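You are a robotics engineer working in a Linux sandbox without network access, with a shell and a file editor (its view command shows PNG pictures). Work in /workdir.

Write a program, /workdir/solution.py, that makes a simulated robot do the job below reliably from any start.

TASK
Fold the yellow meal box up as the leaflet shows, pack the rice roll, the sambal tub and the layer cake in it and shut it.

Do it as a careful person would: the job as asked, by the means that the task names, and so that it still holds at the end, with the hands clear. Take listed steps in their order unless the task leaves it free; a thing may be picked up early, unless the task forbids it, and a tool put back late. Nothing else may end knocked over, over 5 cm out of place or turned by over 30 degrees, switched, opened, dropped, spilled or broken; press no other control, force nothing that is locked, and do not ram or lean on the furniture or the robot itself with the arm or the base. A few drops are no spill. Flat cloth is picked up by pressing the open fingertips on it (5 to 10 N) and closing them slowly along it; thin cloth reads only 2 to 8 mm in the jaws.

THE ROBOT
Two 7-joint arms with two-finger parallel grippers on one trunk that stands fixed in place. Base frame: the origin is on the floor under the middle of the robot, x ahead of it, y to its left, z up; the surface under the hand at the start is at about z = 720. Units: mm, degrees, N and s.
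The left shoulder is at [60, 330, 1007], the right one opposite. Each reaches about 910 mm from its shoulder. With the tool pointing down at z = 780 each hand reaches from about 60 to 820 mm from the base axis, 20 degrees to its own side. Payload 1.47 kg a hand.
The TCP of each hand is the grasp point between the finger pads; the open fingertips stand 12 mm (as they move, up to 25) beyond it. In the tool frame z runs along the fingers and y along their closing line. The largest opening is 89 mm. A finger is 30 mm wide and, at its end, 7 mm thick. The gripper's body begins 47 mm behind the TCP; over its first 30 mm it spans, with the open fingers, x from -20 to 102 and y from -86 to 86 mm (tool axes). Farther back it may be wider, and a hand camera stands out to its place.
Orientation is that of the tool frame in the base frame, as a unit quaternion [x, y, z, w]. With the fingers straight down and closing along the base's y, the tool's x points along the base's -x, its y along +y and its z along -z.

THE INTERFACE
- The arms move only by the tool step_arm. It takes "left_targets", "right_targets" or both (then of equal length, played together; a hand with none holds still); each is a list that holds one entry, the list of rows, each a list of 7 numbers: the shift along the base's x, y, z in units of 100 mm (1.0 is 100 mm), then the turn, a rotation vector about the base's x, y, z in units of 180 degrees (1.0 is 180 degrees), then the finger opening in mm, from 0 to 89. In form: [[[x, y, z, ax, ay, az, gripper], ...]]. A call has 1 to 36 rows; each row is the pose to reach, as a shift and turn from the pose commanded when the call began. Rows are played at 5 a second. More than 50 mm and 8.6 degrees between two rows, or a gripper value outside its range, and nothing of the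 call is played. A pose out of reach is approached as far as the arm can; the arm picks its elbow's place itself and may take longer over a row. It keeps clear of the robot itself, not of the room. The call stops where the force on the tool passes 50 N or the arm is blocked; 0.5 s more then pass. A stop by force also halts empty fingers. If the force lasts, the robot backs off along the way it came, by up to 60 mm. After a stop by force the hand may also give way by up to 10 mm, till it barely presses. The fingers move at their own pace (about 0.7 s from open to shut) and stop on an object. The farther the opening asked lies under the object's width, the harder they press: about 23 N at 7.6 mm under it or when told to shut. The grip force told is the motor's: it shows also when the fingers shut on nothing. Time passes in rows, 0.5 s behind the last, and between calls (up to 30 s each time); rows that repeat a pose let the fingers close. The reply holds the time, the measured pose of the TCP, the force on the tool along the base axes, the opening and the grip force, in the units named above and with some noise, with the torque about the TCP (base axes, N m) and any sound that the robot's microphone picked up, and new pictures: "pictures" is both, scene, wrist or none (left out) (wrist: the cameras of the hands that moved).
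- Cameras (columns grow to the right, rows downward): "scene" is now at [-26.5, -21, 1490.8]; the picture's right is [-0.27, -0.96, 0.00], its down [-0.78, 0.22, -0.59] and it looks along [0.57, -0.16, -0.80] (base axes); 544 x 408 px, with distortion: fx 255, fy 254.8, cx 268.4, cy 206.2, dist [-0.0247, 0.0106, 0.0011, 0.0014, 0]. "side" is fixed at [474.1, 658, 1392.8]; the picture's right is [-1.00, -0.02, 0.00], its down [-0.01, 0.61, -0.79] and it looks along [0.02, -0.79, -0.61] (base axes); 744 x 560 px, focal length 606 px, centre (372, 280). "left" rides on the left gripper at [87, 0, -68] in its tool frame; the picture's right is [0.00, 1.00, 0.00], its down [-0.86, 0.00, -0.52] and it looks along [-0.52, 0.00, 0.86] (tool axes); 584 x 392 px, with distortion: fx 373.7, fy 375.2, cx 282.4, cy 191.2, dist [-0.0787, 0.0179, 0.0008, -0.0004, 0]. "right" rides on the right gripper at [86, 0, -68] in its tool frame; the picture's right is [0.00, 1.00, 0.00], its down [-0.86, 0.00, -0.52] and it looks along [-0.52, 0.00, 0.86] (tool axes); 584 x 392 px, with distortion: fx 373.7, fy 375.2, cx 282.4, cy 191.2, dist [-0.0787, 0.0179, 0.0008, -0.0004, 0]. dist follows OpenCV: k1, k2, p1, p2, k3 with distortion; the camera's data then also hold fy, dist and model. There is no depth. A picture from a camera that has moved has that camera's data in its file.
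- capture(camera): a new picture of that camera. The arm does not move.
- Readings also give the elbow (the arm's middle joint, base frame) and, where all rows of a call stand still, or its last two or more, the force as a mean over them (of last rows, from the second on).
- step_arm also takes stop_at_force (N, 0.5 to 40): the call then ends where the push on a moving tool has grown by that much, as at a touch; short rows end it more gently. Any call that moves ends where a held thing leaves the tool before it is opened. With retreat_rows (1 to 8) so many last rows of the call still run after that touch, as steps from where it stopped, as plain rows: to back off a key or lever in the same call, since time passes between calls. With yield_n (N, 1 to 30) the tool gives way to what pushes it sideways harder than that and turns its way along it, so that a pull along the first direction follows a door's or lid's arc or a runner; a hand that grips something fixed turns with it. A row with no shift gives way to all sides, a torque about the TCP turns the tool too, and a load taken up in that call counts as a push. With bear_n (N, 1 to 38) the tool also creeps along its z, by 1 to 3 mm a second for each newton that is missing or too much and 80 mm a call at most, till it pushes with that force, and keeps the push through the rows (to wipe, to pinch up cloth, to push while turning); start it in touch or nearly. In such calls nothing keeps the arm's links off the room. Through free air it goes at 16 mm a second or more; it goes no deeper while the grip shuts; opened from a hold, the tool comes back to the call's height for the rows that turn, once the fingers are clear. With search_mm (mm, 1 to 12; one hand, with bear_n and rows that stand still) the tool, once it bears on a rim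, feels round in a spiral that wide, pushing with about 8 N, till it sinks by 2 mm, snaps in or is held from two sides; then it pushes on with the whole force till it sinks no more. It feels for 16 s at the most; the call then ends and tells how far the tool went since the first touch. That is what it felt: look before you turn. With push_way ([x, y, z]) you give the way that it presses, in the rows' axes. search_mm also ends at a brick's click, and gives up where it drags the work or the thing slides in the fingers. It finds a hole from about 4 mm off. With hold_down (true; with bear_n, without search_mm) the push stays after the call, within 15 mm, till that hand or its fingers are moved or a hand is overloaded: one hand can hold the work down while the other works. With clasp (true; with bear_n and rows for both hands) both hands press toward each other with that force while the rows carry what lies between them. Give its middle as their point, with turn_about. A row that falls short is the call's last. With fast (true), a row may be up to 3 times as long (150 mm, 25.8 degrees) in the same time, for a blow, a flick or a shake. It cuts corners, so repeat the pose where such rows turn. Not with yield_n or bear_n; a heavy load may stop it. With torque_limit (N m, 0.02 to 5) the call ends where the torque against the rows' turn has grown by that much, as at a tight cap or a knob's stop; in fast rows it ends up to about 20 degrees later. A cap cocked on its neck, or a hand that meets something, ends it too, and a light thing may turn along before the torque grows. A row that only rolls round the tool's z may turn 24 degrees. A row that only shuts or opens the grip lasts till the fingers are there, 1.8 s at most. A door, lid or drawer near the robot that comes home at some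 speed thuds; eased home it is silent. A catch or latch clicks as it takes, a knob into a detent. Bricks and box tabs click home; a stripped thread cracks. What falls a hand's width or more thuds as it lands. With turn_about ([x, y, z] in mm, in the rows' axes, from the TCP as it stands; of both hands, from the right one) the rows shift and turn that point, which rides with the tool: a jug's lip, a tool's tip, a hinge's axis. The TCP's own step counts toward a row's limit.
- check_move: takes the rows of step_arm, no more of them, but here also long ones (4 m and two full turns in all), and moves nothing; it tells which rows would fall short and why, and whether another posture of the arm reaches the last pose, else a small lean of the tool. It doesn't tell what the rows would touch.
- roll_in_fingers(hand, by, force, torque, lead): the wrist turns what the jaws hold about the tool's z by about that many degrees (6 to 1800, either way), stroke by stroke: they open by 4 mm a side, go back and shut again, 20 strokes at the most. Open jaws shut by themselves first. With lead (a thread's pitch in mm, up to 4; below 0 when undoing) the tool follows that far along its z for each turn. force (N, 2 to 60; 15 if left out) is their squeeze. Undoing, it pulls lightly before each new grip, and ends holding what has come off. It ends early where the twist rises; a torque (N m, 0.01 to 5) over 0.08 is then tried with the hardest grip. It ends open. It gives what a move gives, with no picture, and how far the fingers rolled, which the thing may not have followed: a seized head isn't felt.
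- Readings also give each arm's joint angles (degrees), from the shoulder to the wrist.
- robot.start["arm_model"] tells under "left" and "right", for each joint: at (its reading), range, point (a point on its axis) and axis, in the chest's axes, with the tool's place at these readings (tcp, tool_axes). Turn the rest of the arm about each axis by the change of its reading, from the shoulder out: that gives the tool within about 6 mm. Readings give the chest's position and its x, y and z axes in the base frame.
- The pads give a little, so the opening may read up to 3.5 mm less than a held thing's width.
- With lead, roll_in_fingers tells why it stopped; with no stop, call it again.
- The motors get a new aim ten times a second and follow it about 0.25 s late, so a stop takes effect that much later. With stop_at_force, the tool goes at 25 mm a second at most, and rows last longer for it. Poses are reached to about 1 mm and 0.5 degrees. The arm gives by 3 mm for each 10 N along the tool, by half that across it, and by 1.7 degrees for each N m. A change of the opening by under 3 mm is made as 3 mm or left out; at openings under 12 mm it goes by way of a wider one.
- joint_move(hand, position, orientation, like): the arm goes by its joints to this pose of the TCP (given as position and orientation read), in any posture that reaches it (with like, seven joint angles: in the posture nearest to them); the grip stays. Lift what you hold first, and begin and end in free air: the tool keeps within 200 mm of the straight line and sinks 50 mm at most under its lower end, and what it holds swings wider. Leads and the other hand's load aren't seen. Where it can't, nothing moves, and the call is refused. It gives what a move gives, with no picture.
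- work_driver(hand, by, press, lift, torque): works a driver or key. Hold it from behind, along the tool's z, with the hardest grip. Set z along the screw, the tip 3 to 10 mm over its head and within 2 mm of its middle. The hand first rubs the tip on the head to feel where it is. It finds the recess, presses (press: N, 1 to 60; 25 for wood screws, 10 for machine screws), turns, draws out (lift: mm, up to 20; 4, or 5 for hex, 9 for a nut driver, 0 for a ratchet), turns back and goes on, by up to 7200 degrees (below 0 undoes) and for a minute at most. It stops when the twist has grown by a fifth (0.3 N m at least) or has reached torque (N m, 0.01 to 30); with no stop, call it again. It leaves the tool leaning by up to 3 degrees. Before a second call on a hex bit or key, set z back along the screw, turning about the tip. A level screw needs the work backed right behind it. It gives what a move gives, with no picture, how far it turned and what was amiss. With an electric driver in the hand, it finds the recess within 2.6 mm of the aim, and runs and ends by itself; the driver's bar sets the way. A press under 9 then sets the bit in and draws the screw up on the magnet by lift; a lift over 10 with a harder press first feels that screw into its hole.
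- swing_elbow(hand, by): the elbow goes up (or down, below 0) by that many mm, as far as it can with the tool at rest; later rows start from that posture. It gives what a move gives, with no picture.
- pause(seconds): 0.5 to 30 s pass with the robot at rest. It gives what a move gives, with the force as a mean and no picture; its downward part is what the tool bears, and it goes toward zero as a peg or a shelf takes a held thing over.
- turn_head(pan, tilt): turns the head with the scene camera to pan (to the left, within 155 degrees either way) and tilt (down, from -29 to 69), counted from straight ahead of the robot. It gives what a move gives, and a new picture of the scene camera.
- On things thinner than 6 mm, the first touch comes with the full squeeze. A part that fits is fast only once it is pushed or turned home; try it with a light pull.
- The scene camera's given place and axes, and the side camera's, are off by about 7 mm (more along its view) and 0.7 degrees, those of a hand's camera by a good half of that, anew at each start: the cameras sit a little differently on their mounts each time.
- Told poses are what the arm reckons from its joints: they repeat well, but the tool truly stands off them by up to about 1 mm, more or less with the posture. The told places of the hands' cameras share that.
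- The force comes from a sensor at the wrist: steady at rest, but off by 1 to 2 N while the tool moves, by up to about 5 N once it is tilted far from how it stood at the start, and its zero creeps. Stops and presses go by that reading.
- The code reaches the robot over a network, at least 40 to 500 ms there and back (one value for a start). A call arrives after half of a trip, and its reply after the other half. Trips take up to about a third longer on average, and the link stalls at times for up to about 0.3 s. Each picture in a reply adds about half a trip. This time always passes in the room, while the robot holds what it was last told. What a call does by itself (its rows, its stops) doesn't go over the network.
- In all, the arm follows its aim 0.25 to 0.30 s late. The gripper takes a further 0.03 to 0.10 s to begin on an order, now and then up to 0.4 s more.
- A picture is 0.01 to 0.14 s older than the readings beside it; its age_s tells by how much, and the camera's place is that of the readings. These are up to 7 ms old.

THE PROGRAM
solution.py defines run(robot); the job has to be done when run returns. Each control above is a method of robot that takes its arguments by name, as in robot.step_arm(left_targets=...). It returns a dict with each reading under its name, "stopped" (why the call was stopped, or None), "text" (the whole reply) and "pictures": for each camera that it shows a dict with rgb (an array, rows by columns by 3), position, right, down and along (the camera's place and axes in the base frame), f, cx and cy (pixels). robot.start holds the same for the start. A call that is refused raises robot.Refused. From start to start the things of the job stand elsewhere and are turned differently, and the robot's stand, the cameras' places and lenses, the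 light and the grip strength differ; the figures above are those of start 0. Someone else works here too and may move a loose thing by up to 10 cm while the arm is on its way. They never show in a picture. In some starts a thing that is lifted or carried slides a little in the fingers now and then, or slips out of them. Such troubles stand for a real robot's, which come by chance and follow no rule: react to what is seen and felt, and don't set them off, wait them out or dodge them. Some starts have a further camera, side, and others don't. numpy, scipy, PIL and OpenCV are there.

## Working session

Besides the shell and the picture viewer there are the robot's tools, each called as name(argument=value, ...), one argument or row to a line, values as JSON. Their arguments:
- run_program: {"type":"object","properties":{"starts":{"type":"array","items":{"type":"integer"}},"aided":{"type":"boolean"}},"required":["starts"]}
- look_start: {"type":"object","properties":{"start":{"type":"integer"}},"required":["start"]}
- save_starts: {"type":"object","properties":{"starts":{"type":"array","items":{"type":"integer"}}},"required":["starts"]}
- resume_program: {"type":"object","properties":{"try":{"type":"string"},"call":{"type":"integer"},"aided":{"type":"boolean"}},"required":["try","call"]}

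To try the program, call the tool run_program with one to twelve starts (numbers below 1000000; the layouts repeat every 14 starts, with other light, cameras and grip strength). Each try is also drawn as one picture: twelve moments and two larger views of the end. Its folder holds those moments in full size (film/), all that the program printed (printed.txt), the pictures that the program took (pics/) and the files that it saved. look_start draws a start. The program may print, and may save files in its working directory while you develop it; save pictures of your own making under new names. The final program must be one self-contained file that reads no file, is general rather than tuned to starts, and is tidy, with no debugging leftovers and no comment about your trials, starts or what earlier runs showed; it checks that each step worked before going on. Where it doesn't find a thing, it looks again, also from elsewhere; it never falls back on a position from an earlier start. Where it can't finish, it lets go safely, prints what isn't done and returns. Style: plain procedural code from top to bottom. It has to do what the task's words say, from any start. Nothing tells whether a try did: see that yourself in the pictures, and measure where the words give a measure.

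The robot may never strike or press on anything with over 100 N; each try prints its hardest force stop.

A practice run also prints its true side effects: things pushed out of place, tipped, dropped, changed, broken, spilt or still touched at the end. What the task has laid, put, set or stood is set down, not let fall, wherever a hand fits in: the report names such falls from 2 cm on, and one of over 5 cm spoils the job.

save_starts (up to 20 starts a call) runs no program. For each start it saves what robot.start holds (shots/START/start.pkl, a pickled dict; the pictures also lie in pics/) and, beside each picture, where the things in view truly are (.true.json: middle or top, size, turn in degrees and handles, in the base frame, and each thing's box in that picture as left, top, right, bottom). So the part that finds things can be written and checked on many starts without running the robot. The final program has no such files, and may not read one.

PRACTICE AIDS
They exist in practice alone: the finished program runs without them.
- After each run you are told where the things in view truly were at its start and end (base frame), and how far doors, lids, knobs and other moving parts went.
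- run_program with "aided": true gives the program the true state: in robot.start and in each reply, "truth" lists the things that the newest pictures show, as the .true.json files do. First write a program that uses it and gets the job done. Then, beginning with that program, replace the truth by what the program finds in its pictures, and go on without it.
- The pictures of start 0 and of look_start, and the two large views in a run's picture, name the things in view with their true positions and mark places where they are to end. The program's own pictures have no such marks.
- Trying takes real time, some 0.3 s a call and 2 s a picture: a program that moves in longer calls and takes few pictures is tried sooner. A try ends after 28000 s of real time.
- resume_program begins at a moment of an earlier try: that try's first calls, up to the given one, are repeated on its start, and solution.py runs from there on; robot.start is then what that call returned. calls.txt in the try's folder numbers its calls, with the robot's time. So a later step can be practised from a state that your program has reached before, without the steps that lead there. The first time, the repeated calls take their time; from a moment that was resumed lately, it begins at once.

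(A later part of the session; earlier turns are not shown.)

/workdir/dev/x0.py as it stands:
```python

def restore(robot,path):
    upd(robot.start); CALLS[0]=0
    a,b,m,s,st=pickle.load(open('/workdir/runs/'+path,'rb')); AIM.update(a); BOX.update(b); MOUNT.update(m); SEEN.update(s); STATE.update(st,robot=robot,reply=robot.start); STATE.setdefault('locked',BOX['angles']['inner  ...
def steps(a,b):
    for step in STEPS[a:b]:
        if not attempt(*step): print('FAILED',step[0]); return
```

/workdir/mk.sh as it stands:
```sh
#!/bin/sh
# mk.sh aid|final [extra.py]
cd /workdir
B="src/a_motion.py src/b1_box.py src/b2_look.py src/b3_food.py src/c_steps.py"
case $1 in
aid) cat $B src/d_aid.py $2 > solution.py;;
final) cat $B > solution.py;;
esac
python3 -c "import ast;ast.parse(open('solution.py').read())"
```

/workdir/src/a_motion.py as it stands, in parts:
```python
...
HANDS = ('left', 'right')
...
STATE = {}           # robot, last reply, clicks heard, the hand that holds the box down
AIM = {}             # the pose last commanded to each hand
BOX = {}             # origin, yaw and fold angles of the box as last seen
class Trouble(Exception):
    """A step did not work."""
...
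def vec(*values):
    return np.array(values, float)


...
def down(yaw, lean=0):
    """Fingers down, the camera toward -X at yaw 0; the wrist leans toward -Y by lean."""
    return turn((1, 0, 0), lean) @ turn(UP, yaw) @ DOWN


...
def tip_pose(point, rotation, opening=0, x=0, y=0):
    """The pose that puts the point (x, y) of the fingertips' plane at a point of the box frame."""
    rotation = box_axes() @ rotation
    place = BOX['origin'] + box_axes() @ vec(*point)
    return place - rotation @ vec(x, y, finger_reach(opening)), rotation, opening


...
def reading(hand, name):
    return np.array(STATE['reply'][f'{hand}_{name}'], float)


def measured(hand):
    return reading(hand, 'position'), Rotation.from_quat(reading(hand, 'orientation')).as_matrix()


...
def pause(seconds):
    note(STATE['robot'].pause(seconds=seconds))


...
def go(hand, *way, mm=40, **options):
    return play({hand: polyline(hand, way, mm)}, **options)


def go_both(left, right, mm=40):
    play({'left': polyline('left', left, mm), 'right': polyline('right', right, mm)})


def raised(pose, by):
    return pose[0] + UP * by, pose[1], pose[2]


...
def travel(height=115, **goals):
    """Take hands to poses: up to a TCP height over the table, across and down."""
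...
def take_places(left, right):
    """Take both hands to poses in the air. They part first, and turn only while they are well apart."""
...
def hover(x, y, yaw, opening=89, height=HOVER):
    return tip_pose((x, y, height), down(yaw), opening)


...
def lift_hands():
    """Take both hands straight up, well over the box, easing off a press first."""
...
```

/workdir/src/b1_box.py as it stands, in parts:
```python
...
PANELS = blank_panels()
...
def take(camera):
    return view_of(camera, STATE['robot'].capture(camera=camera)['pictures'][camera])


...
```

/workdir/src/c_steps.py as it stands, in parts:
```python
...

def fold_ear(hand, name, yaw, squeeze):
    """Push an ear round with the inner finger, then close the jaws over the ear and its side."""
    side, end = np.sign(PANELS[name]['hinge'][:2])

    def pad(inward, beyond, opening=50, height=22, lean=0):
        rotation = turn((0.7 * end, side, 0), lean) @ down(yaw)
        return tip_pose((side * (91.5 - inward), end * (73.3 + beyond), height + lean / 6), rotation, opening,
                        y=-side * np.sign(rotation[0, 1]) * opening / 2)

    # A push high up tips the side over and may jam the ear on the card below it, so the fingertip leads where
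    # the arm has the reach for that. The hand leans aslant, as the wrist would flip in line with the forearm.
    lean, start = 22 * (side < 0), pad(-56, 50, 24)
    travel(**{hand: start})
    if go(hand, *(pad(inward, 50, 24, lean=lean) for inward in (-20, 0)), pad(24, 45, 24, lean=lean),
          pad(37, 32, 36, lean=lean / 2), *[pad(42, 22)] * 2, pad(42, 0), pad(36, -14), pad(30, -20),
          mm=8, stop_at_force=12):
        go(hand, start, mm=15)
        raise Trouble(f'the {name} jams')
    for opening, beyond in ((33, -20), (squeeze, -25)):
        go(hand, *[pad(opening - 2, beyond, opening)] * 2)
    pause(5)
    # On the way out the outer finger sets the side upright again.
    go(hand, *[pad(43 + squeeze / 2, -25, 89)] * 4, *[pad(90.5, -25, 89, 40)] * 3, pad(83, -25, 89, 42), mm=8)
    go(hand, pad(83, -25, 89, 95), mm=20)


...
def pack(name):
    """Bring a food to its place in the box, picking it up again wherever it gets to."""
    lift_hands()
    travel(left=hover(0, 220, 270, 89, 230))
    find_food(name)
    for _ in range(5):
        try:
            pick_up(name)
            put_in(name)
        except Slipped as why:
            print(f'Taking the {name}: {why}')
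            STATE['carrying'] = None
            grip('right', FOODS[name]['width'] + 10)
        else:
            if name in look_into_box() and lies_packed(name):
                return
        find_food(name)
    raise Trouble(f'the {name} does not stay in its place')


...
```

```bash
cd /workdir; for s in 42 48; do echo "#### $s"; cat runs/065_start$s/printed.txt; cat runs/065_start$s/log.txt | cut -c1-160; done; grep -n -A32 "== fold in the front ears" runs/065_start42/trace.txt | cut -c1-230 | head -60
```

```text
#### 42
Trying to fold in the front ears: the right front ear jams
The box is folded, packed and shut.
20 lay out the blank:  box=[0, -5, 2],-0.2,0
40 ibrate the cameras:  box=[0, 0, 2],0.0,0
60 d up the left side: Ls=90 Lfe=-26 Lbe=-26 box=[-1, 1, 1],0.2,0
81  up the right side: Ls=90 Rs=93 Lfe=-26 Rfe=-37 Lbe=-26 Rbe=-37 box=[0, 0, 1],0.5,0
94  in the front ears: Ls=90 Rs=93 Lfe=-26 Rfe=4 Lbe=-26 Rbe=-37 T=1 I=1 box=[-23, 14, 2],-6.6,0
141  in the front ears: Ls=89 Rs=92 Lfe=94 Rfe=91 Lbe=-26 Rbe=-37 T=1 I=1 box=[0, -1, 1],0.4,0
171 d in the back ears: Ls=91 Rs=92 Lfe=94 Rfe=91 Lbe=92 Rbe=93 T=1 I=1 box=[-2, 1, 2],0.5,0
232 ock the front wall: Ls=91 Rs=91 Lfe=90 Rfe=90 Lbe=92 Rbe=92 F=90 T=89 I=90 box=[-2, 0, 1],-0.2,0
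250 draw the box over: Ls=91 Rs=91 Lfe=90 Rfe=90 Lbe=92 Rbe=92 F=90 T=88 I=91 box=[-1, 0, 2],0.1,0
269 ease the left wing: Ls=91 Rs=91 Lfe=90 Rfe=90 Lbe=92 Rbe=92 F=90 T=88 I=91 Lw=93 box=[-1, 1, 2],0.3,0
291 ase the right wing: Ls=91 Rs=91 Lfe=90 Rfe=90 Lbe=92 Rbe=92 F=90 T=88 I=91 Lw=93 Rw=97 box=[0, 1, 2],0.2,0
314 crease the flap: Ls=91 Rs=91 Lfe=90 Rfe=90 Lbe=92 Rbe=92 F=90 T=88 I=91 Lw=93 Rw=97 Fl=54 box=[0, 1, 2],0.1,0
332 aise the back wall: Ls=91 Rs=91 Lfe=90 Rfe=90 Lbe=92 Rbe=92 F=90 T=88 I=91 B=26 Lid=14 Lw=93 Rw=97 Fl=54 box=[0, 1, 1],0.0,0
362 pack the rice roll: Ls=91 Rs=91 Lfe=90 Rfe=90 Lbe=92 Rbe=92 F=90 T=88 I=91 B=26 Lid=-1 Lw=93 Rw=97 Fl=54 box=[-1, 0, 1],-0.4,0
386 ack the sambal tub: Ls=91 Rs=91 Lfe=90 Rfe=90 Lbe=92 Rbe=92 F=90 T=88 I=91 B=26 Lid=-1 Lw=93 Rw=97 Fl=54 box=[-1, 0, 1],-0.3,0
409 ack the layer cake: Ls=91 Rs=91 Lfe=90 Rfe=90 Lbe=92 Rbe=92 F=90 T=88 I=91 B=26 Lid=-1 Lw=93 Rw=97 Fl=54 box=[-1, 0, 1],-0.2,0
445 shut the lid: Ls=91 Rs=91 Lfe=90 Rfe=90 Lbe=91 Rbe=92 F=90 T=88 I=91 B=88 Lid=94 Lw=93 Rw=97 Fl=86 box=[0, 0, 1],0.0,0
#### 48
Trying to fold in the front ears: the left front ear jams
Trying to fold in the front ears: stopped in row 9 (right hand): the arm was blocked (forearm on something outside); the commanded pose is now the measured one
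Trying to shut the lid: the lid stands ajar
Trying to shut the lid: the lid stands ajar
The box is folded, packed and shut.
21 lay out the blank:  box=[2, 1, 2],-0.4,0
41 ibrate the cameras:  box=[0, 0, 2],-0.2,0
63 d up the left side: Ls=90 Lfe=-27 Lbe=-27 box=[0, 0, 1],-0.2,0
84  up the right side: Ls=90 Rs=93 Lfe=-27 Rfe=-37 Lbe=-27 Rbe=-37 box=[1, 0, 1],-0.0,0
106  in the front ears: Ls=90 Rs=92 Lfe=12 Rfe=91 Lbe=-27 Rbe=-37 T=1 I=1 box=[30, 21, 2],8.0,0
149  in the front ears: Ls=87 Rs=92 Lfe=94 Rfe=91 Lbe=-27 Rbe=-37 T=1 I=1 box=[1, -2, 1],-0.4,0
179 d in the back ears: Ls=91 Rs=92 Lfe=94 Rfe=91 Lbe=94 Rbe=94 T=1 I=1 box=[-1, 1, 2],-0.1,0
240 ock the front wall: Ls=91 Rs=91 Lfe=90 Rfe=90 Lbe=93 Rbe=94 F=90 T=90 I=89 box=[-1, 1, 1],-0.0,0
258 draw the box over: Ls=91 Rs=91 Lfe=90 Rfe=90 Lbe=93 Rbe=94 F=90 T=90 I=90 box=[0, 0, 2],-0.0,0
278 ease the left wing: Ls=91 Rs=91 Lfe=90 Rfe=90 Lbe=93 Rbe=94 F=90 T=90 I=90 Lw=94 box=[-1, 0, 2],-0.0,0
300 ase the right wing: Ls=91 Rs=91 Lfe=90 Rfe=90 Lbe=93 Rbe=94 F=90 T=90 I=90 Lw=94 Rw=97 box=[2, 0, 2],0.1,0
323 crease the flap: Ls=91 Rs=91 Lfe=90 Rfe=90 Lbe=93 Rbe=94 F=90 T=90 I=90 Lw=94 Rw=97 Fl=54 box=[0, 0, 2],0.0,0
341 aise the back wall: Ls=91 Rs=91 Lfe=90 Rfe=90 Lbe=93 Rbe=94 F=90 T=90 I=90 B=26 Lid=14 Lw=94 Rw=97 Fl=54 box=[0, 0, 1],-0.4,0
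366 pack the rice roll: Ls=91 Rs=91 Lfe=90 Rfe=90 Lbe=93 Rbe=94 F=90 T=90 I=90 B=26 Lw=94 Rw=97 Fl=54 box=[0, -1, 1],-0.4,0
394 ack the sambal tub: Ls=91 Rs=91 Lfe=90 Rfe=90 Lbe=93 Rbe=94 F=90 T=90 I=90 B=26 Lw=94 Rw=97 Fl=54 box=[0, -1, 1],-0.4,0
417 ack the layer cake: Ls=91 Rs=91 Lfe=90 Rfe=90 Lbe=93 Rbe=94 F=90 T=90 I=90 B=26 Lw=94 Rw=97 Fl=54 box=[0, 0, 1],-0.3,0
453 shut the lid: Ls=91 Rs=91 Lfe=90 Rfe=90 Lbe=91 Rbe=91 F=90 T=90 I=90 B=88 Lid=95 Lw=94 Rw=97 Fl=85 box=[1, -1, 1],0.4,0
494 shut the lid: Ls=91 Rs=91 Lfe=90 Rfe=90 Lbe=90 Rbe=90 F=90 T=90 I=90 B=88 Lid=95 Lw=94 Rw=97 Fl=85 box=[0, -1, 1],0.3,0
534 shut the lid: Ls=91 Rs=91 Lfe=90 Rfe=90 Lbe=90 Rbe=90 F=90 T=90 I=90 B=88 Lid=95 Lw=94 Rw=97 Fl=85 box=[0, -1, 1],0.2,0
69:== fold in the front ears
70-82 172s lift_hands<take_places l[-50,0,14]F[0,0,0]g0/18 r[141,1,128]F[0,0,0]g89/0 Ls=90 Rs=93 Lfe=-26 Rfe=-37 Lbe=-26 Rbe=-37 box=[0, 0, 2],0.5,0  
71-83 174s lift_hands<take_places l[-50,0,126]F[0,0,0]g0/18 r[141,1,137]F[0,0,0]g89/0 Ls=90 Rs=93 Lfe=-26 Rfe=-37 Lbe=-26 Rbe=-37 box=[0, 0, 2],0.5,0  
72-84 177s take_places<hold_box l[-83,125,126]F[0,0,0]g0/18 r[179,-146,137]F[0,0,0]g89/0 Ls=90 Rs=93 Lfe=-26 Rfe=-37 Lbe=-26 Rbe=-37 box=[0, 0, 2],0.5,0  
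73-85 185s travel<take_places l[-10,144,131]F[0,1,0]g0/18 r[11,-190,129]F[0,0,0]g89/0 Ls=90 Rs=93 Lfe=-26 Rfe=-37 Lbe=-26 Rbe=-37 box=[0, 0, 2],0.5,0  
74-86 186s take_places<hold_box l[0,102,130]F[0,0,0]g0/18 r[0,-149,129]F[0,0,0]g89/0 Ls=90 Rs=93 Lfe=-26 Rfe=-37 Lbe=-26 Rbe=-37 box=[0, 0, 2],0.5,0  
75-88 190s travel<press l[0,104,11]F[1,0,0]g0/18 r[0,-149,130]F[0,0,0]g89/0 Ls=90 Rs=93 Lfe=-26 Rfe=-37 Lbe=-26 Rbe=-37 box=[0, 0, 2],0.5,0  
76-89 191s keep_elbow_up<travel l[0,103,11]F[0,1,0]g0/18 r[0,-149,130]F[0,0,0]g89/0 Ls=90 Rs=93 Lfe=-26 Rfe=-37 Lbe=-26 Rbe=-37 box=[0, 0, 2],0.5,0 left hand out of reach, approached as far as the arm can: row 1 
77-90 193s press<hold_box l[-2,103,3]F[-3,2,16]g0/16 r[0,-149,130]F[0,0,0]g89/0 Ls=90 Rs=93 Lfe=-26 Rfe=-37 Lbe=-26 Rbe=-37 box=[0, 0, 1],0.5,0  
78-92 196s travel<fold_ear l[-2,103,3]F[-3,2,16]g0/16 r[160,-123,22]F[0,0,0]g24/0 Ls=90 Rs=93 Lfe=-26 Rfe=-37 Lbe=-26 Rbe=-37 box=[0, 0, 1],0.4,0  
79-93 201s fold_ear<fold_ears l[-2,103,3]F[0,1,2]g0/18 r[81,-115,25]F[0,0,0]g50/0 Ls=90 Rs=95 Lfe=-26 Rfe=15 Lbe=-26 Rbe=-37 T=1 I=1 box=[-23, 14, 2],-6.6,0  stopped in row 15 (right hand): the force on the tool changed by as much
80-94 203s fold_ear<fold_ears l[-2,103,3]F[0,1,1]g0/18 r[159,-125,22]F[0,0,0]g24/0 Ls=90 Rs=93 Lfe=-26 Rfe=4 Lbe=-26 Rbe=-37 T=1 I=1 box=[-23, 14, 2],-6.6,0  
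81-95 204s grip<let_go l[-2,103,3]F[0,1,1]g0/18 r[160,-124,23]F[0,0,0]g34/0 Ls=90 Rs=93 Lfe=-26 Rfe=4 Lbe=-26 Rbe=-37 T=1 I=1 box=[-23, 14, 2],-6.6,0  
82-96 205s lift_hands<let_go l[1,103,13]F[0,1,0]g0/18 r[160,-124,23]F[0,0,0]g34/0 Ls=90 Rs=93 Lfe=-26 Rfe=4 Lbe=-26 Rbe=-37 T=1 I=1 box=[-23, 14, 2],-6.6,0  
83-97 208s lift_hands<let_go l[0,103,125]F[0,1,0]g0/18 r[159,-124,126]F[0,0,0]g34/0 Ls=90 Rs=93 Lfe=-26 Rfe=4 Lbe=-26 Rbe=-37 T=1 I=1 box=[-23, 14, 2],-6.6,0  
84:== fold in the front ears
85-99 209s lift_hands<take_places l[7,96,125]F[0,1,0]g0/18 r[191,-112,126]F[0,0,0]g34/0 Ls=90 Rs=93 Lfe=-26 Rfe=4 Lbe=-26 Rbe=-37 T=1 I=1 box=[-6, 5, 2],0.0,0  
86-100 211s take_places<slide_blank l[-28,189,125]F[0,0,0]g0/18 r[191,-112,125]F[0,0,0]g34/0 Ls=90 Rs=93 Lfe=-26 Rfe=4 Lbe=-26 Rbe=-37 T=1 I=1 box=[-6, 5, 2],0.0,0  
87-101 213s travel<take_places l[1,216,169]F[0,0,0]g0/18 r[0,-171,170]F[0,0,0]g0/18 Ls=90 Rs=93 Lfe=-26 Rfe=4 Lbe=-26 Rbe=-37 T=1 I=1 box=[-6, 5, 2],0.0,0  
88-102 214s take_places<slide_blank l[1,216,169]F[0,0,0]g0/18 r[0,-171,170]F[0,0,0]g0/18 Ls=90 Rs=93 Lfe=-26 Rfe=4 Lbe=-26 Rbe=-37 T=1 I=1 box=[-6, 5, 2],0.0,0  
89-105 217s slide_blank<keep_in_place l[0,216,12]F[1,0,0]g0/17 r[1,-171,12]F[0,0,0]g0/18 Ls=90 Rs=93 Lfe=-26 Rfe=4 Lbe=-26 Rbe=-37 T=1 I=1 box=[0, 0, 2],-0.0,0  
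90-106 219s slide_blank<keep_in_place l[-1,214,3]F[-5,-1,13]g0/16 r[-1,-173,3]F[-2,-1,12]g0/16 Ls=90 Rs=93 Lfe=-26 Rfe=4 Lbe=-26 Rbe=-37 box=[0, 0, 2],-0.0,0  
91-107 222s slide_blank<keep_in_place l[2,216,3]F[2,4,10]g0/16 r[-4,-170,3]F[-6,2,11]g0/16 Ls=90 Rs=93 Lfe=-26 Rfe=4 Lbe=-26 Rbe=-37 box=[-4, 4, 2],-2.7,0  
92-108 223s slide_blank<keep_in_place l[-4,213,21]F[0,0,0]g0/18 r[1,-175,22]F[0,0,0]g0/18 Ls=90 Rs=93 Lfe=-26 Rfe=4 Lbe=-26 Rbe=-37 box=[-3, 1, 2],-1.0,0  
93-109 225s lift_hands<take_places l[-4,213,125]F[0,1,0]g0/17 r[1,-176,125]F[0,0,0]g0/18 Ls=90 Rs=93 Lfe=-26 Rfe=4 Lbe=-26 Rbe=-37 box=[-3, 1, 2],-1.0,0  
94-110 226s take_places<slide_blank l[-3,214,125]F[0,0,0]g0/17 r[1,-175,125]F[0,0,0]g0/18 Ls=90 Rs=93 Lfe=-26 Rfe=4 Lbe=-26 Rbe=-37 box=[-3, 1, 2],-1.0,0  
95-111 227s travel<take_places l[1,216,170]F[0,1,0]g0/18 r[0,-171,170]F[0,0,0]g0/18 Ls=90 Rs=93 Lfe=-26 Rfe=4 Lbe=-26 Rbe=-37 box=[-3, 1, 2],-1.0,0  
96-112 228s take_places<slide_blank l[1,215,169]F[0,1,0]g0/18 r[0,-172,170]F[0,0,0]g0/18 Ls=90 Rs=93 Lfe=-26 Rfe=4 Lbe=-26 Rbe=-37 box=[-3, 1, 2],-1.0,0  
97-115 230s lift_hands<take_places l[-2,214,169]F[0,1,0]g0/18 r[8,-173,170]F[0,0,0]g0/18 Ls=90 Rs=93 Lfe=-26 Rfe=4 Lbe=-26 Rbe=-37 box=[0, 0, 2],0.6,0  
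98-116 232s take_places<hold_box l[-2,214,169]F[0,1,0]g0/18 r[13,-192,170]F[0,0,0]g0/18 Ls=90 Rs=93 Lfe=-26 Rfe=4 Lbe=-26 Rbe=-37 box=[0, 0, 2],0.6,0  
99-117 234s travel<take_places l[-11,145,129]F[0,0,0]g0/18 r[11,-193,130]F[0,0,0]g89/0 Ls=90 Rs=93 Lfe=-26 Rfe=4 Lbe=-26 Rbe=-37 box=[0, 0, 2],0.6,0  
100-118 236s take_places<hold_box l[1,103,130]F[0,1,0]g0/18 r[0,-151,129]F[0,0,0]g89/0 Ls=90 Rs=93 Lfe=-26 Rfe=4 Lbe=-26 Rbe=-37 box=[0, 0, 2],0.6,0  
101-120 239s travel<press l[0,104,10]F[0,1,0]g0/18 r[0,-151,129]F[0,0,0]g89/0 Ls=90 Rs=93 Lfe=-26 Rfe=4 Lbe=-26 Rbe=-37 box=[0, 0, 2],0.5,0  
102-121 240s keep_elbow_up<travel l[0,104,11]F[0,1,0]g0/17 r[0,-151,129]F[0,0,0]g89/0 Ls=90 Rs=93 Lfe=-26 Rfe=4 Lbe=-26 Rbe=-37 box=[0, 0, 2],0.5,0 left hand out of reach, approached as far as the arm can: row 1 
103-122 242s press<hold_box l[-2,103,3]F[-4,1,19]g0/16 r[-1,-151,130]F[0,0,0]g89/0 Ls=90 Rs=93 Lfe=-26 Rfe=4 Lbe=-26 Rbe=-37 box=[0, 0, 2],0.5,0  
104-124 245s travel<fold_ear l[-2,103,3]F[-4,1,19]g0/16 r[160,-124,22]F[0,0,1]g24/0 Ls=90 Rs=93 Lfe=-26 Rfe=4 Lbe=-26 Rbe=-37 box=[0, 0, 2],0.5,0  
105-125 253s fold_ear<fold_ears l[-2,103,3]F[-4,1,19]g0/16 r[86,-55,22]F[0,-1,0]g50/1 Ls=90 Rs=89 Lfe=-26 Rfe=140 Lbe=-26 Rbe=-37 box=[0, 0, 2],0.5,0  
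106-126 254s fold_ear<fold_ears l[-2,103,3]F[-4,1,19]g0/16 r[76,-55,22]F[1,0,0]g33/0 Ls=90 Rs=90 Lfe=-26 Rfe=138 Lbe=-26 Rbe=-37 box=[0, 0, 2],0.5,0  
107-127 255s fold_ear<fold_ears l[-2,103,3]F[-4,1,19]g0/16 r[83,-50,22]F[0,-1,0]g21/1 Ls=90 Rs=90 Lfe=-26 Rfe=155 Lbe=-26 Rbe=-37 box=[0, 0, 1],0.5,0  
108-128 261s pause<fold_ear l[-2,103,3]F[-4,1,19]g0/16 r[83,-50,22]F[0,0,1]g21/1 Ls=90 Rs=90 Lfe=-26 Rfe=155 Lbe=-26 Rbe=-37 box=[0, 0, 1],0.5,0  
109-129 265s fold_ear<fold_ears l[-2,103,3]F[-4,1,19]g0/16 r[53,-49,42]F[0,1,0]g89/0 Ls=90 Rs=92 Lfe=-26 Rfe=91 Lbe=-26 Rbe=-37 box=[0, 0, 1],0.5,0  
110-130 266s fold_ear<fold_ears l[-2,103,3]F[-3,1,18]g0/16 r[53,-50,95]F[0,1,0]g89/0 Ls=90 Rs=92 Lfe=-26 Rfe=91 Lbe=-26 Rbe=-37 box=[0, 0, 1],0.5,0  
111-131 268s travel<fold_ears l[-2,103,3]F[-4,1,19]g0/16 r[0,-152,130]F[0,0,0]g89/0 Ls=90 Rs=92 Lfe=-26 Rfe=91 Lbe=-26 Rbe=-37 box=[0, 0, 1],0.5,0  
112-133 272s travel<fold_ear l[-2,103,3]F[-4,1,19]g0/16 r[-160,-125,22]F[0,0,0]g24/0 Ls=90 Rs=92 Lfe=-26 Rfe=91 Lbe=-26 Rbe=-37 box=[0, 0, 1],0.5,0  
113-134 279s fold_ear<fold_ears l[0,104,3]F[0,2,17]g0/16 r[-86,-55,22]F[1,0,0]g50/1 Ls=88 Rs=92 Lfe=143 Rfe=91 Lbe=-26 Rbe=-37 T=1 I=1 box=[4, 1, 2],1.5,0  
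114-135 280s fold_ear<fold_ears l[0,104,3]F[0,2,17]g0/17 r[-77,-55,22]F[0,0,0]g33/0 Ls=84 Rs=92 Lfe=141 Rfe=91 Lbe=-26 Rbe=-37 T=1 I=1 box=[4, 1, 2],1.5,0  
115-136 282s fold_ear<fold_ears l[0,104,3]F[0,2,17]g0/16 r[-83,-50,22]F[1,0,0]g21/0 Ls=85 Rs=92 Lfe=159 Rfe=91 Lbe=-26 Rbe=-37 T=1 I=1 box=[4, 1, 2],1.5,0  
116-137 288s pause<fold_ear l[0,104,3]F[0,2,17]g0/16 r[-83,-50,22]F[1,1,0]g21/0 Ls=85 Rs=92 Lfe=159 Rfe=91 Lbe=-26 Rbe=-37 T=1 I=1 box=[4, 1, 2],1.5,0  
```

```bash
cd /workdir; grep -il "slip" runs/0[5-6]*/printed.txt | while read f; do echo $f: $(grep -i slip $f | head -3 | cut -c1-120); done; grep -l "held thing left" runs/0[5-6]*/trace.txt | while read f; do echo "$f"; grep "held thing left" $f | cut -c1-110 | head -4; done; cat dev/mock.py | head -40
```

```text
runs/051_start13/printed.txt: Not done: pack the sambal tub it slipped out of the fingers
runs/051_start8/printed.txt: Not done: pack the rice roll it slipped out of the fingers
runs/059_start2/printed.txt: The rice roll slipped out of the fingers.
runs/059_start23/printed.txt: The rice roll slipped out of the fingers. The sambal tub slipped out of the fingers. The layer cake slipped out of the fingers.
runs/059_start5/printed.txt: The rice roll slipped out of the fingers.
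runs/051_start11/trace.txt
194 379s lock_front l[-1,57,5]F[-1,0,2]g0/22 r[0,-57,26]F[1,0,0]g41/2 Ls=91 Rs=91 Lfe=93 Rfe=92 Lbe=92 Rbe=92 
runs/051_start13/trace.txt
168 337s lock_front l[-1,55,4]F[-1,0,2]g0/22 r[0,-53,37]F[0,0,2]g50/0 Ls=91 Rs=91 Lfe=92 Rfe=92 Lbe=92 Rbe=92 
333 660s travel<pack l[1,360,199]F[0,0,0]g0/19 r[49,-80,75]F[0,0,0]g42/0 Ls=91 Rs=91 Lfe=90 Rfe=90 Lbe=92 Rbe=
runs/051_start4/trace.txt
178 357s lock_front l[-1,58,4]F[-1,0,2]g0/22 r[1,-54,37]F[-1,-1,3]g49/1 Ls=91 Rs=91 Lfe=92 Rfe=92 Lbe=91 Rbe=9
runs/051_start7/trace.txt
171 317s lock_front l[-1,54,4]F[0,-1,2]g0/22 r[1,-53,45]F[0,0,2]g54/0 Ls=91 Rs=91 Lfe=92 Rfe=92 Lbe=92 Rbe=93 
runs/051_start8/trace.txt
171 314s lock_front l[-1,56,4]F[-1,0,2]g0/22 r[0,-60,21]F[1,0,-1]g33/2 Ls=90 Rs=91 Lfe=91 Rfe=91 Lbe=92 Rbe=91
310 570s travel<pack l[-2,360,200]F[0,0,0]g0/23 r[-22,-110,76]F[0,0,-1]g34/0 Ls=91 Rs=91 Lfe=90 Rfe=90 Lbe=92 
runs/053_start12/trace.txt
180 396s lock_front<attempt l[0,58,5]F[-1,1,2]g0/23 r[2,-53,39]F[0,-2,3]g51/1 Ls=91 Rs=91 Lfe=93 Rfe=92 Lbe=92
runs/053_start2/trace.txt
167 362s lock_front<attempt l[-2,56,6]F[-1,1,2]g0/22 r[2,-53,41]F[0,-2,3]g48/1 Ls=90 Rs=91 Lfe=92 Rfe=91 Lbe=9
runs/053_start5/trace.txt
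171 342s lock_front<attempt l[-1,57,6]F[0,0,0]g0/18 r[2,-53,38]F[0,0,2]g48/0 Ls=91 Rs=91 Lfe=91 Rfe=91 Lbe=92 
runs/053_start9/trace.txt
168 343s lock_front<attempt l[-2,56,4]F[-1,0,2]g0/16 r[1,-55,40]F[-1,0,4]g51/2 Ls=90 Rs=91 Lfe=91 Rfe=91 Lbe=9
runs/055_start13/trace.txt
190 394s lock_front<attempt l[-1,54,4]F[0,0,1]g0/22 r[2,-55,41]F[0,-2,3]g48/1 Ls=91 Rs=91 Lfe=95 Rfe=95 Lbe=92
192 397s lock_front<attempt l[-2,54,4]F[-1,0,2]g0/22 r[0,-57,25]F[0,0,1]g41/2 Ls=91 Rs=91 Lfe=93 Rfe=93 Lbe=92
runs/055_start2/trace.txt
163 348s lock_front<attempt l[-3,55,4]F[-1,0,2]g0/22 r[2,-54,40]F[0,-2,4]g51/1 Ls=90 Rs=91 Lfe=92 Rfe=92 Lbe=9
165 352s lock_front<attempt l[-2,55,4]F[-1,0,3]g0/22 r[0,-57,24]F[0,0,2]g40/2 Ls=90 Rs=91 Lfe=91 Rfe=91 Lbe=92
runs/055_start3/trace.txt
165 364s lock_front<attempt l[-2,55,4]F[0,0,2]g0/14 r[1,-54,39]F[0,-1,3]g48/1 Ls=90 Rs=91 Lfe=92 Rfe=92 Lbe=92
167 367s lock_front<attempt l[-2,55,4]F[-1,0,4]g0/14 r[0,-57,25]F[0,1,3]g40/1 Ls=90 Rs=91 Lfe=91 Rfe=91 Lbe=92
runs/055_start8/trace.txt
178 340s lock_front<attempt l[-2,55,4]F[-1,0,2]g0/22 r[1,-54,39]F[0,-1,2]g50/1 Ls=90 Rs=91 Lfe=93 Rfe=92 Lbe=9
180 343s lock_front<attempt l[-2,55,4]F[-1,0,2]g0/22 r[1,-57,26]F[1,0,0]g41/4 Ls=90 Rs=91 Lfe=92 Rfe=92 Lbe=92
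182 346s lock_front<attempt l[-2,55,4]F[-1,0,3]g0/22 r[1,-61,20]F[1,1,-1]g33/2 Ls=90 Rs=91 Lfe=91 Rfe=91 Lbe=9
runs/055_start9/trace.txt
164 342s lock_front<attempt l[-2,55,4]F[-1,0,2]g0/16 r[0,-61,21]F[0,1,1]g33/3 Ls=90 Rs=91 Lfe=91 Rfe=91 Lbe=92
165 344s lock_front<attempt l[-2,55,4]F[-1,-1,2]g0/16 r[0,-61,20]F[0,2,1]g33/2 Ls=90 Rs=91 Lfe=90 Rfe=91 Lbe=9
runs/058_start16/trace.txt
166 366s lock_front<attempt l[-1,57,4]F[-1,0,2]g0/22 r[1,-54,37]F[0,0,3]g50/0 Ls=90 Rs=91 Lfe=92 Rfe=92 Lbe=92
runs/058_start19/trace.txt
163 369s lock_front<attempt l[-2,56,5]F[-1,1,1]g0/21 r[2,-53,39]F[0,-1,3]g50/1 Ls=91 Rs=91 Lfe=92 Rfe=92 Lbe=9
runs/058_start27/trace.txt
174 381s lock_front<attempt l[-1,57,4]F[-1,0,0]g0/15 r[1,-54,38]F[-1,-1,3]g50/1 Ls=91 Rs=91 Lfe=93 Rfe=92 Lbe=
runs/060_start37/trace.txt
172 349s lock_front<attempt l[-2,57,4]F[-1,0,2]g0/22 r[1,-57,26]F[0,0,2]g40/2 Ls=90 Rs=91 Lfe=92 Rfe=93 Lbe=92
runs/060_start40/trace.txt
202 452s lock_front<attempt l[0,56,4]F[0,0,1]g0/22 r[1,-55,39]F[0,-1,3]g47/1 Ls=91 Rs=91 Lfe=93 Rfe=93 Lbe=93 
runs/065_start42/trace.txt
198 428s lock_front<attempt l[-1,55,5]F[-1,0,2]g0/16 r[1,-62,22]F[1,0,0]g33/2 Ls=91 Rs=91 Lfe=92 Rfe=92 Lbe=92
runs/065_start45/trace.txt
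164 387s lock_front<attempt l[-1,55,5]F[-1,0,2]g0/22 r[0,-54,36]F[0,0,2]g49/0 Ls=91 Rs=91 Lfe=94 Rfe=92 Lbe=92
runs/065_start48/trace.txt
202 432s lock_front<attempt l[0,50,5]F[-1,0,2]g0/22 r[1,-53,49]F[0,-1,2]g52/0 Ls=91 Rs=91 Lfe=94 Rfe=92 Lbe=93
runs/065_start50/trace.txt
188 404s lock_front<attempt l[-2,55,5]F[-1,0,1]g0/18 r[3,-56,38]F[-1,-1,3]g48/1 Ls=91 Rs=91 Lfe=94 Rfe=94 Lbe=
190 407s lock_front<attempt l[-2,55,5]F[-1,0,2]g0/18 r[0,-58,23]F[0,0,2]g40/1 Ls=91 Rs=91 Lfe=92 Rfe=92 Lbe=92
192 411s lock_front<attempt l[-2,55,5]F[-1,0,2]g0/18 r[1,-63,18]F[0,1,1]g33/1 Ls=91 Rs=91 Lfe=91 Rfe=91 Lbe=92
runs/065_start53/trace.txt
178 411s lock_front<attempt l[-1,55,5]F[-1,0,2]g0/22 r[1,-55,39]F[0,-1,3]g49/1 Ls=91 Rs=91 Lfe=94 Rfe=94 Lbe=9
181 416s lock_front<attempt l[-1,56,5]F[-1,0,3]g0/22 r[0,-62,18]F[0,0,1]g32/2 Ls=91 Rs=91 Lfe=92 Rfe=92 Lbe=92
runs/065_start54/trace.txt
195 376s lock_front<attempt l[-2,55,5]F[-1,0,2]g0/15 r[2,-55,39]F[0,-1,3]g50/1 Ls=91 Rs=91 Lfe=94 Rfe=94 Lbe=9
runs/065_start55/trace.txt
168 413s lock_front<attempt l[-2,55,5]F[-1,0,3]g0/22 r[0,-52,46]F[-1,-2,3]g53/1 Ls=92 Rs=92 Lfe=94 Rfe=92 Lbe=
"""dry run of solution.py against a mock robot (row limits, Python errors)"""
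import pickle,os,tempfile,numpy as np,sys
from scipy.spatial.transform import Rotation as Ro
src=open('/workdir/solution.py').read(); start=pickle.load(open('/workdir/shots/2/start.pkl','rb')); os.chdir(tempfile.mkdtemp())
G={'__name__':'x'}; exec(compile(src,'solution.py','exec'),G)
class Robot:
    class Refused(Exception): pass
    def __init__(s):
        s.start=start; s.r={k:v for k,v in start.items()}; s.r.update(text='heard: click, click',stopped=None,time_s=0); s.n=0
        for h in('left','right'): s.r[h+'_ft_force']=[0,0,30]; s.r[h+'_grip_force']=3
    def step_arm(s,left_targets=None,right_targets=None,**o):
        s.n+=1; rep=dict(s.r)
        for h,t in(('left',left_targets),('right',right_targets)):
            if t is None: continue
            rows=np.array(t[0]); assert 1<=len(rows)<=36; last=np.zeros(7)
            for r in rows:
                a=np.degrees((Ro.from_rotvec(r[3:6]*np.pi)*Ro.from_rotvec(last[3:6]*np.pi).inv()).magnitude())
                assert np.linalg.norm(r[:3]-last[:3])<=.5 and a<=8.6 and 0<=r[6]<=89,(r,last,a); last=r
            s.r[h+'_position']=np.array(G['AIM'][h][0])+last[:3]*100; s.r[h+'_orientation']=(Ro.from_rotvec(last[3:6]*np.pi)*Ro.from_matrix(G['AIM'][h][1])).as_quat(); s.r[h+'_grip_width']=last[6]
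        s.r['time_s']+=len(rows)/5+.7; rep=dict(s.r)
        if 'stop_at_force' in o and not G['STATE']['touched']: rep['stopped']='touch'; s.r['right_position'][2]=745
        f=sys._getframe(1); names=[]
        while f: names.append(f.f_code.co_name); f=f.f_back
        if 'crack' in names and len(rows)>=5 and not(left_targets and right_targets):
            fr=sys._getframe(1)
            while fr.f_code.co_name!='crack': fr=fr.f_back
            if 'floor' in fr.f_locals: rep[fr.f_locals['hand']+'_ft_force']=G['box_axes']()@fr.f_locals['outward']*10
        if 'put_in' in names: n=G['STATE']['carrying']; n and FOOD.update({n:(G['BOX']['origin']+G['box_axes']()@np.array([*G['FOODS'][n]['place'],3]),G['BOX']['yaw']+90)})
        return rep
    def pause(s,seconds): s.r['time_s']+=seconds; return dict(s.r)
    def swing_elbow(s,**k): return dict(s.r)
    def turn_head(s,**k): return dict(s.r)
    def capture(s,camera): return {'pictures':start['pictures']}
FOOD={'rice roll':(np.array([458.,-441,723]),91),'sambal tub':(np.array([533.,-439,723]),91),'layer cake':(np.array([607.,-437,723]),91)}
G['locate']=lambda views,moved:{**G['belief'](),**{k:(v) for k,v in moved.items()}}
def foods_in(view): G['SEEN'].update(FOOD); return FOOD
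G['foods_in']=foods_in
r=Robot(); G['run'](r); print('calls',r.n,'time',r.r['time_s'])
```

```bash
cd /workdir; python3 - <<'E'
import re
s=open('src/c_steps.py').read()
a=s.index('def fold_ear(hand'); b=s.index('    for opening, beyond in ((33, -20)')
s=s[:a]+'''def fold_ear(hand, name, yaw, squeeze):
    """Push an ear round with the fingers, then close the jaws over the ear and its side."""
    side, end = np.sign(PANELS[name]['hinge'][:2])

    def pad(inward, beyond, opening=50, height=22, rotation=down(yaw)):
        """The inner finger's pad, at a place measured from the ear's crease."""
        return tip_pose((side * (91.5 - inward), end * (73.3 + beyond), height), rotation, opening,
                        y=-side * np.sign(rotation[0, 1]) * opening / 2)

    # A push high up would tip the side over and jam the ear on the card below it, so the narrow side
    # of the shut fingers begins, at the ear's foot.
    first = [pad(inward, beyond, 0, 7, down(180)) for inward, beyond in ((-67, 40), (12, 40), (23, 32))]
    travel(**{hand: first[0]})
    if go(hand, *first, pad(30, 32, 0, 12), pad(32, 32, 16), pad(37, 32, 36), *[pad(42, 22)] * 2, pad(42, 0),
          pad(36, -14), pad(30, -20), mm=8, stop_at_force=12):
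        go(hand, raised(AIM[hand], 70), mm=15)
        raise Trouble(f'the {name} jams')
'''+s[b:]
open('src/c_steps.py','w').write(s)
s=open('src/b2_look.py').read()
s=s.replace('''            lift_hands()
            travel(height=250, left=(vec(420, 400, 1000), down(270), 89), right=(vec(420, -330, 1000), down(90), 89))
''','''            take_places(*((vec(560, y, BOX['origin'][2] + 280), down(180), 89) for y in (400, -310)))
''')
open('src/b2_look.py','w').write(s)
E
grep -n "take_places" src/b2_look.py; cat dev/mg.py
```

```text
41:            take_places(*((vec(560, y, BOX['origin'][2] + 280), down(180), 89) for y in (400, -310)))
import glob,re,sys,pickle,numpy as np
for d in sys.argv[1:]:
    step={}; cur='begin'
    for l in open(d+'/trace.txt'):
        if l.startswith('=='): cur=l[3:].strip()[-9:]
        else: step[int(l.split()[0])]=cur
    y0=pickle.load(open(sorted(glob.glob(d+'/state*.pkl'))[0],'rb'))[4].get('first y',0)
    Q=[(int(l.split()[0]),[np.array(eval(x)) for x in re.findall(r'\[.*?\]',l)]) for l in open(d+'/q.txt')]
    e=min(Q,key=lambda q:q[1][3][1]); out=f"{d[5:]} elbow-wall {e[1][3][1]-(y0-510):.0f} {step.get(e[0])}"
    for h,i in (('L',0),('R',2)):
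        m=min(Q,key=lambda q:q[1][i][3]); out+=f" | {h} reach {657*(1-np.cos(np.radians(m[1][i][3]-22.6)/2)):.0f} {step.get(m[0])}"
        out+=' j7:'+','.join(sorted({step.get(n,'') for n,a in Q if abs(a[i][6])>172}))
    print(out)
```

```bash
cd /workdir; awk '/== shut the lid/{c++} c==1' runs/065_start48/trace.txt | sed -E 's/Ls=.*I=[0-9]+//' | cut -c1-190; sed -n '440,456p' runs/065_start48/calls.txt | cut -c1-120
```

```text
== shut the lid
418 876s lift_hands<take_places l[0,221,229]F[0,0,0]g89/0 r[0,-18,191]F[0,0,0]g89/0  B=26 Lw=94 Rw=97 Fl=54 box=[0, 0, 1],-0.3,0  
419 877s take_places<shut_lid l[-15,277,229]F[0,0,0]g89/0 r[9,-58,191]F[0,0,0]g89/0  B=26 Lw=94 Rw=97 Fl=54 box=[0, 0, 1],-0.3,0  
420 881s travel<take_places l[0,280,229]F[0,0,0]g0/23 r[0,-61,168]F[0,-1,0]g89/0  B=26 Lw=94 Rw=97 Fl=54 box=[0, 0, 1],-0.3,0  
421 882s take_places<shut_lid l[0,281,229]F[0,1,0]g0/22 r[0,-61,168]F[0,0,0]g89/0  B=26 Lw=94 Rw=97 Fl=54 box=[0, 0, 1],-0.3,0  
423 886s travel<shut_lid l[0,375,58]F[-1,0,1]g0/22 r[0,-102,20]F[0,0,0]g0/21  B=26 Lw=94 Rw=97 Fl=54 box=[0, -2, 1],0.1,0  
424 888s shut_lid<attempt l[0,253,45]F[0,0,0]g0/22 r[0,-92,20]F[0,0,0]g0/21  B=26 Lw=94 Rw=97 Fl=54 box=[0, -2, 1],0.1,0  
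425 896s shut_lid<attempt l[0,51,174]F[0,1,0]g0/22 r[0,-92,20]F[0,-1,0]g0/21  B=26 Lid=13 Lw=94 Rw=97 Fl=54 box=[0, -3, 2],0.1,0  
426 898s shut_lid<attempt l[0,58,149]F[-1,1,1]g30/0 r[0,-92,20]F[0,0,0]g0/22  B=90 Lid=18 Lw=94 Rw=97 Fl=54 box=[1, -3, 1],0.1,0  
427 899s shut_lid<attempt l[0,57,124]F[0,1,2]g60/1 r[0,-92,20]F[0,0,0]g0/21  B=90 Lid=28 Lw=94 Rw=97 Fl=54 box=[1, -3, 1],0.1,0  
428 901s shut_lid<attempt l[0,59,99]F[0,2,1]g89/0 r[0,-92,20]F[-1,-1,0]g0/22  B=90 Lid=38 Lw=94 Rw=97 Fl=54 box=[1, -3, 1],0.1,0  
429 902s shut_lid<attempt l[0,53,88]F[0,1,2]g89/0 r[0,-92,20]F[0,-1,0]g0/22  B=90 Lid=46 Lw=94 Rw=97 Fl=54 box=[1, -3, 1],0.1,0  
430 903s shut_lid<attempt l[0,48,76]F[-1,1,2]g89/1 r[0,-92,20]F[-1,-1,0]g0/22  B=90 Lid=55 Lw=94 Rw=97 Fl=54 box=[1, -3, 1],0.1,0  
431 905s shut_lid<attempt l[0,40,73]F[-1,1,2]g89/0 r[0,-92,20]F[0,-1,0]g0/22  B=90 Lid=64 Lw=94 Rw=97 Fl=54 box=[1, -3, 1],0.1,0  
432 907s shut_lid<attempt l[0,40,72]F[0,1,1]g89/0 r[0,-115,93]F[-1,0,0]g0/22  B=90 Lid=64 Lw=94 Rw=97 Fl=54 box=[1, -3, 1],0.1,0  
433 908s shut_lid<attempt l[0,39,74]F[0,2,2]g89/0 r[0,-112,89]F[0,-2,0]g0/22  B=90 Lid=64 Lw=94 Rw=97 Fl=59 box=[1, -3, 1],0.1,0  
434 909s shut_lid<attempt l[-1,37,74]F[1,2,3]g90/1 r[0,-107,83]F[-1,-2,0]g0/22  B=90 Lid=64 Lw=94 Rw=97 Fl=68 box=[0, -3, 1],0.1,0  
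435 911s shut_lid<attempt l[-1,37,73]F[1,2,2]g89/1 r[0,-101,75]F[0,-2,0]g0/22  B=90 Lid=65 Lw=94 Rw=97 Fl=78 box=[0, -3, 1],0.1,0  
436 912s shut_lid<attempt l[-1,37,73]F[0,2,1]g89/1 r[0,-95,70]F[0,-2,0]g0/21  B=90 Lid=65 Lw=94 Rw=97 Fl=87 box=[0, -3, 1],0.1,0  
437 914s shut_lid<attempt l[-1,38,72]F[0,2,0]g89/0 r[0,-88,65]F[0,-2,0]g0/21  B=88 Lid=68 Lw=94 Rw=97 Fl=94 box=[0, -3, 1],0.1,0  
438 915s shut_lid<attempt l[-1,37,73]F[-1,3,1]g89/0 r[0,-80,64]F[1,-3,0]g0/22  B=89 Lid=67 Lw=94 Rw=97 Fl=103 box=[0, -3, 1],0.1,0  
439 916s shut_lid<attempt l[-1,37,73]F[-1,2,2]g89/0 r[0,-75,64]F[0,-2,0]g0/22  B=89 Lid=67 Lw=94 Rw=97 Fl=109 box=[0, -3, 1],0.1,0  
440 918s shut_lid<attempt l[-1,37,69]F[1,2,3]g89/0 r[0,-76,64]F[0,-2,-1]g0/21  B=88 Lid=71 Lw=94 Rw=97 Fl=108 box=[0, -3, 1],0.1,0  
441 919s shut_lid<attempt l[-2,35,67]F[0,2,3]g89/1 r[-1,-77,63]F[0,-2,-1]g0/21  B=89 Lid=74 Lw=94 Rw=97 Fl=107 box=[0, -3, 1],0.1,0  
442 920s shut_lid<attempt l[-2,35,65]F[0,2,3]g89/0 r[0,-80,63]F[0,-2,0]g0/22  B=88 Lid=77 Lw=94 Rw=97 Fl=102 box=[0, -3, 1],0.1,0  
443 922s shut_lid<attempt l[-1,35,63]F[0,1,1]g89/0 r[0,-93,20]F[0,-1,0]g0/21  B=87 Lid=81 Lw=94 Rw=97 Fl=95 box=[0, -3, 1],0.1,0  
444 925s shut_lid<attempt l[-2,33,52]F[-1,1,2]g89/0 r[0,-93,20]F[0,0,0]g0/21  B=88 Lid=95 Lw=94 Rw=97 Fl=85 box=[0, -3, 1],0.1,0  
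445 932s pause<shut_lid l[-2,33,52]F[-1,1,3]g89/1 r[0,-93,20]F[0,0,0]g0/22  B=88 Lid=95 Lw=94 Rw=97 Fl=85 box=[0, -3, 1],0.1,0  
446 934s shut_lid<attempt l[0,34,79]F[0,0,1]g89/0 r[0,-109,25]F[0,0,1]g0/21  B=88 Lid=95 Lw=94 Rw=97 Fl=85 box=[0, -3, 1],0.1,0  
447 936s lift_hands<take_places l[0,34,137]F[0,0,1]g89/0 r[1,-108,127]F[0,0,0]g0/21  B=88 Lid=95 Lw=94 Rw=97 Fl=85 box=[0, -3, 1],0.1,0  
448 938s take_places<shut_lid l[-57,259,137]F[0,0,0]g89/0 r[1,-108,126]F[0,0,0]g0/21  B=88 Lid=95 Lw=94 Rw=97 Fl=85 box=[0, -3, 1],0.1,0  
449 943s travel<take_places l[-3,274,129]F[0,0,0]g89/0 r[134,-33,128]F[0,0,0]g89/0  B=88 Lid=95 Lw=94 Rw=97 Fl=85 box=[0, -3, 1],0.1,0  
450 945s keep_elbow_up<travel l[-3,274,129]F[0,0,0]g89/0 r[134,-33,128]F[0,0,0]g89/0  B=88 Lid=95 Lw=94 Rw=97 Fl=85 box=[0, -3, 1],0.1,0 left hand out of reach, approached as far as the arm 
451 946s take_places<shut_lid l[0,261,129]F[0,0,0]g89/0 r[130,-22,128]F[0,0,0]g89/0  B=88 Lid=95 Lw=94 Rw=97 Fl=85 box=[0, -3, 1],0.1,0  
452 950s pause<shut_lid l[0,261,129]F[0,0,0]g89/0 r[130,-21,128]F[0,0,0]g89/0  B=88 Lid=95 Lw=94 Rw=97 Fl=85 box=[0, -3, 1],0.1,0  
454 952s lift_hands<let_go l[0,263,139]F[0,0,0]g89/0 r[132,-19,138]F[0,0,0]g89/0  B=88 Lid=95 Lw=94 Rw=97 Fl=85 box=[1, -1, 1],0.4,0  
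440 917.7 s step_arm
441 918.9 s step_arm
442 920.2 s step_arm
443 922.4 s step_arm
444 925.3 s step_arm
445 932.1 s pause
446 934.1 s step_arm
447 936.3 s step_arm
448 938.4 s step_arm
449 943.4 s step_arm
450 944.6 s swing_elbow
451 945.8 s step_arm
452 949.6 s pause
453 949.9 s capture
454 951.8 s step_arm
455 952.0 s capture
456 953.5 s step_arm
```

```bash
cd /workdir; cat > dev/l1.py <<'E'

def run(robot):
    restore(robot,'065_start48/state453.pkl'); STATE['holder']=None
    for h in HANDS: AIM[h]=(*measured(h),89.0 if reading(h,'grip_width')>50 else 0.0)
    go_both([raised(AIM['left'],30)],[raised(AIM['right'],0)],mm=5)
    for left,right in (((0,260,270),(40,0,180,89,200)),((0,260,270),(0,-50,90,89,190)),((0,260,270),(70,-20,180,89,230)),((0,260,270),(70,-70,135,89,200))):
        take_places(hover(*left),hover(*right)); pause(1); take('right')
E
cat dev/x0.py dev/l1.py > /tmp/e.py; ./mk.sh aid /tmp/e.py
```

```text
(no output)
```

resume_program(
  try="065_start48",
  call=441,
  aided=true,
)

```text
start 48: the program ran to its end; ended at 964 s after 29 calls; force stops 0; side effects: none; picture: runs/066_start48/film.png
truly, at the start (base frame, mm): yellow meal box middle [622.0, -18.0, 721.0], turned -11.0 degrees; rice roll middle [495.0, -417.0, 738.0], turned 139.0 degrees; yellow meal box inside top [623.0, -17.0, 723.0], turned -11.0 degrees; sambal tub middle [544.0, -361.0, 738.0], turned 139.0 degrees; layer cake middle [594.0, -304.0, 738.0], turned 139.0 degrees; serving tray middle [544.0, -361.0, 725.0], turned 139.0 degrees; yellow meal box left side middle [504.0, 5.0, 721.0], turned to -0.0 degrees (shut 90.0, open 0.0); yellow meal box left back ear middle [523.0, 105.0, 721.0], turned to 0.0 degrees (shut 90.0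, open 0.0); yellow meal box left front ear middle [485.0, -96.0, 721.0], turned to -0.0 degrees (shut 90.0, open 0.0); yellow meal box left lid wing middle [555.0, 208.0, 721.0], turned to 0.0 degrees (shut 90.0, open 0.0); yellow meal box back wall middle [642.0, 86.0, 721.0], turned to -0.0 degrees (shut 90.0, open 0.0); yellow meal box front wall middle [602.0, -122.0, 721.0], turned to -0.0 degrees (shut 90.0, open 0.0); yellow meal box wall top middle [596.0, -154.0, 721.0], turned to -0.0 degrees (shut 90.0, open 0.0); yellow meal box inner wall middle [590.0, -185.0, 721.0], turned to 0.0 degrees (shut 90.0, open 0.0)
truly, at the end (base frame, mm): yellow meal box middle [506.0, -56.0, 721.0], turned -14.0 degrees; rice roll middle [474.0, -55.0, 737.0], turned 76.0 degrees; yellow meal box inside top [506.0, -55.0, 723.0], turned -14.0 degrees; sambal tub middle [547.0, -32.0, 737.0], turned 80.0 degrees; layer cake middle [532.0, -93.0, 737.0], turned 76.0 degrees; yellow meal box lid middle [534.0, 54.0, 837.0], turned to 41.5 degrees (shut 90.0, open 0.0); yellow meal box wall top middle [488.0, -128.0, 780.0], turned to 89.5 degrees (shut 90.0, open 0.0); yellow meal box lid flap middle [529.0, 33.0, 920.0], turned to 61.6 degrees (shut 90.0, open 0.0); yellow meal box right front ear middle [547.0, -143.0, 750.0], turned to 89.6 degrees (shut 90.0, open 0.0); yellow meal box right lid wing middle [610.0, 12.0, 840.0], turned to 97.2 degrees (shut 90.0, open 0.0); yellow meal box left lid wing middle [446.0, 54.0, 840.0], turned to 94.2 degrees (shut 90.0, open 0.0); yellow meal box inner wall middle [489.0, -124.0, 751.0], turned to 89.8 degrees (shut 90.0, open 0.0); yellow meal box front wall middle [487.0, -131.0, 751.0], turned to 89.5 degrees (shut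 90.0, open 0.0); yellow meal box back wall middle [529.0, 36.0, 743.0], turned to 48.9 degrees (shut 90.0, open 0.0); yellow meal box right side middle [594.0, -79.0, 751.0], turned to 91.3 degrees (shut 90.0, open 0.0); yellow meal box left back ear middle [464.0, 29.0, 750.0], turned to 90.4 degrees (shut 90.0, open 0.0)
truly, parts that move: yellow meal box left side turns from 90 (shut) to 0 (open) degrees: -0 at the start, -0 to 153 on the way, 91 at the end; yellow meal box left back ear turns from 90 (shut) to 0 (open) degrees: 0 at the start, -52.2 to 158.9 on the way, 90.4 at the end; yellow meal box left front ear turns from 90 (shut) to 0 (open) degrees: -0 at the start, -52.3 to 160.2 on the way, 89.6 at the end; yellow meal box left lid wing turns from 90 (shut) to 0 (open) degrees: 0 at the start, 0 to 160.5 on the way, 94.2 at the end; yellow meal box back wall turns from 90 (shut) to 0 (open) degrees: -0 at the start, -0.3 to 90.5 on the way, 48.9 at the end; yellow meal box front wall turns from 90 (shut) to 0 (open) degrees: -0 at the start, -0.6 to 90.5 on the way, 89.5 at the end; yellow meal box wall top turns from 90 (shut) to 0 (open) degrees: -0 at the start, -0 to 98.5 on the way, 89.5 at the end; yellow meal box inner wall turns from 90 (shut) to 0 (open) degrees: 0 at the start, 0 to 108.5 on the way, 89.8 at the end
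```

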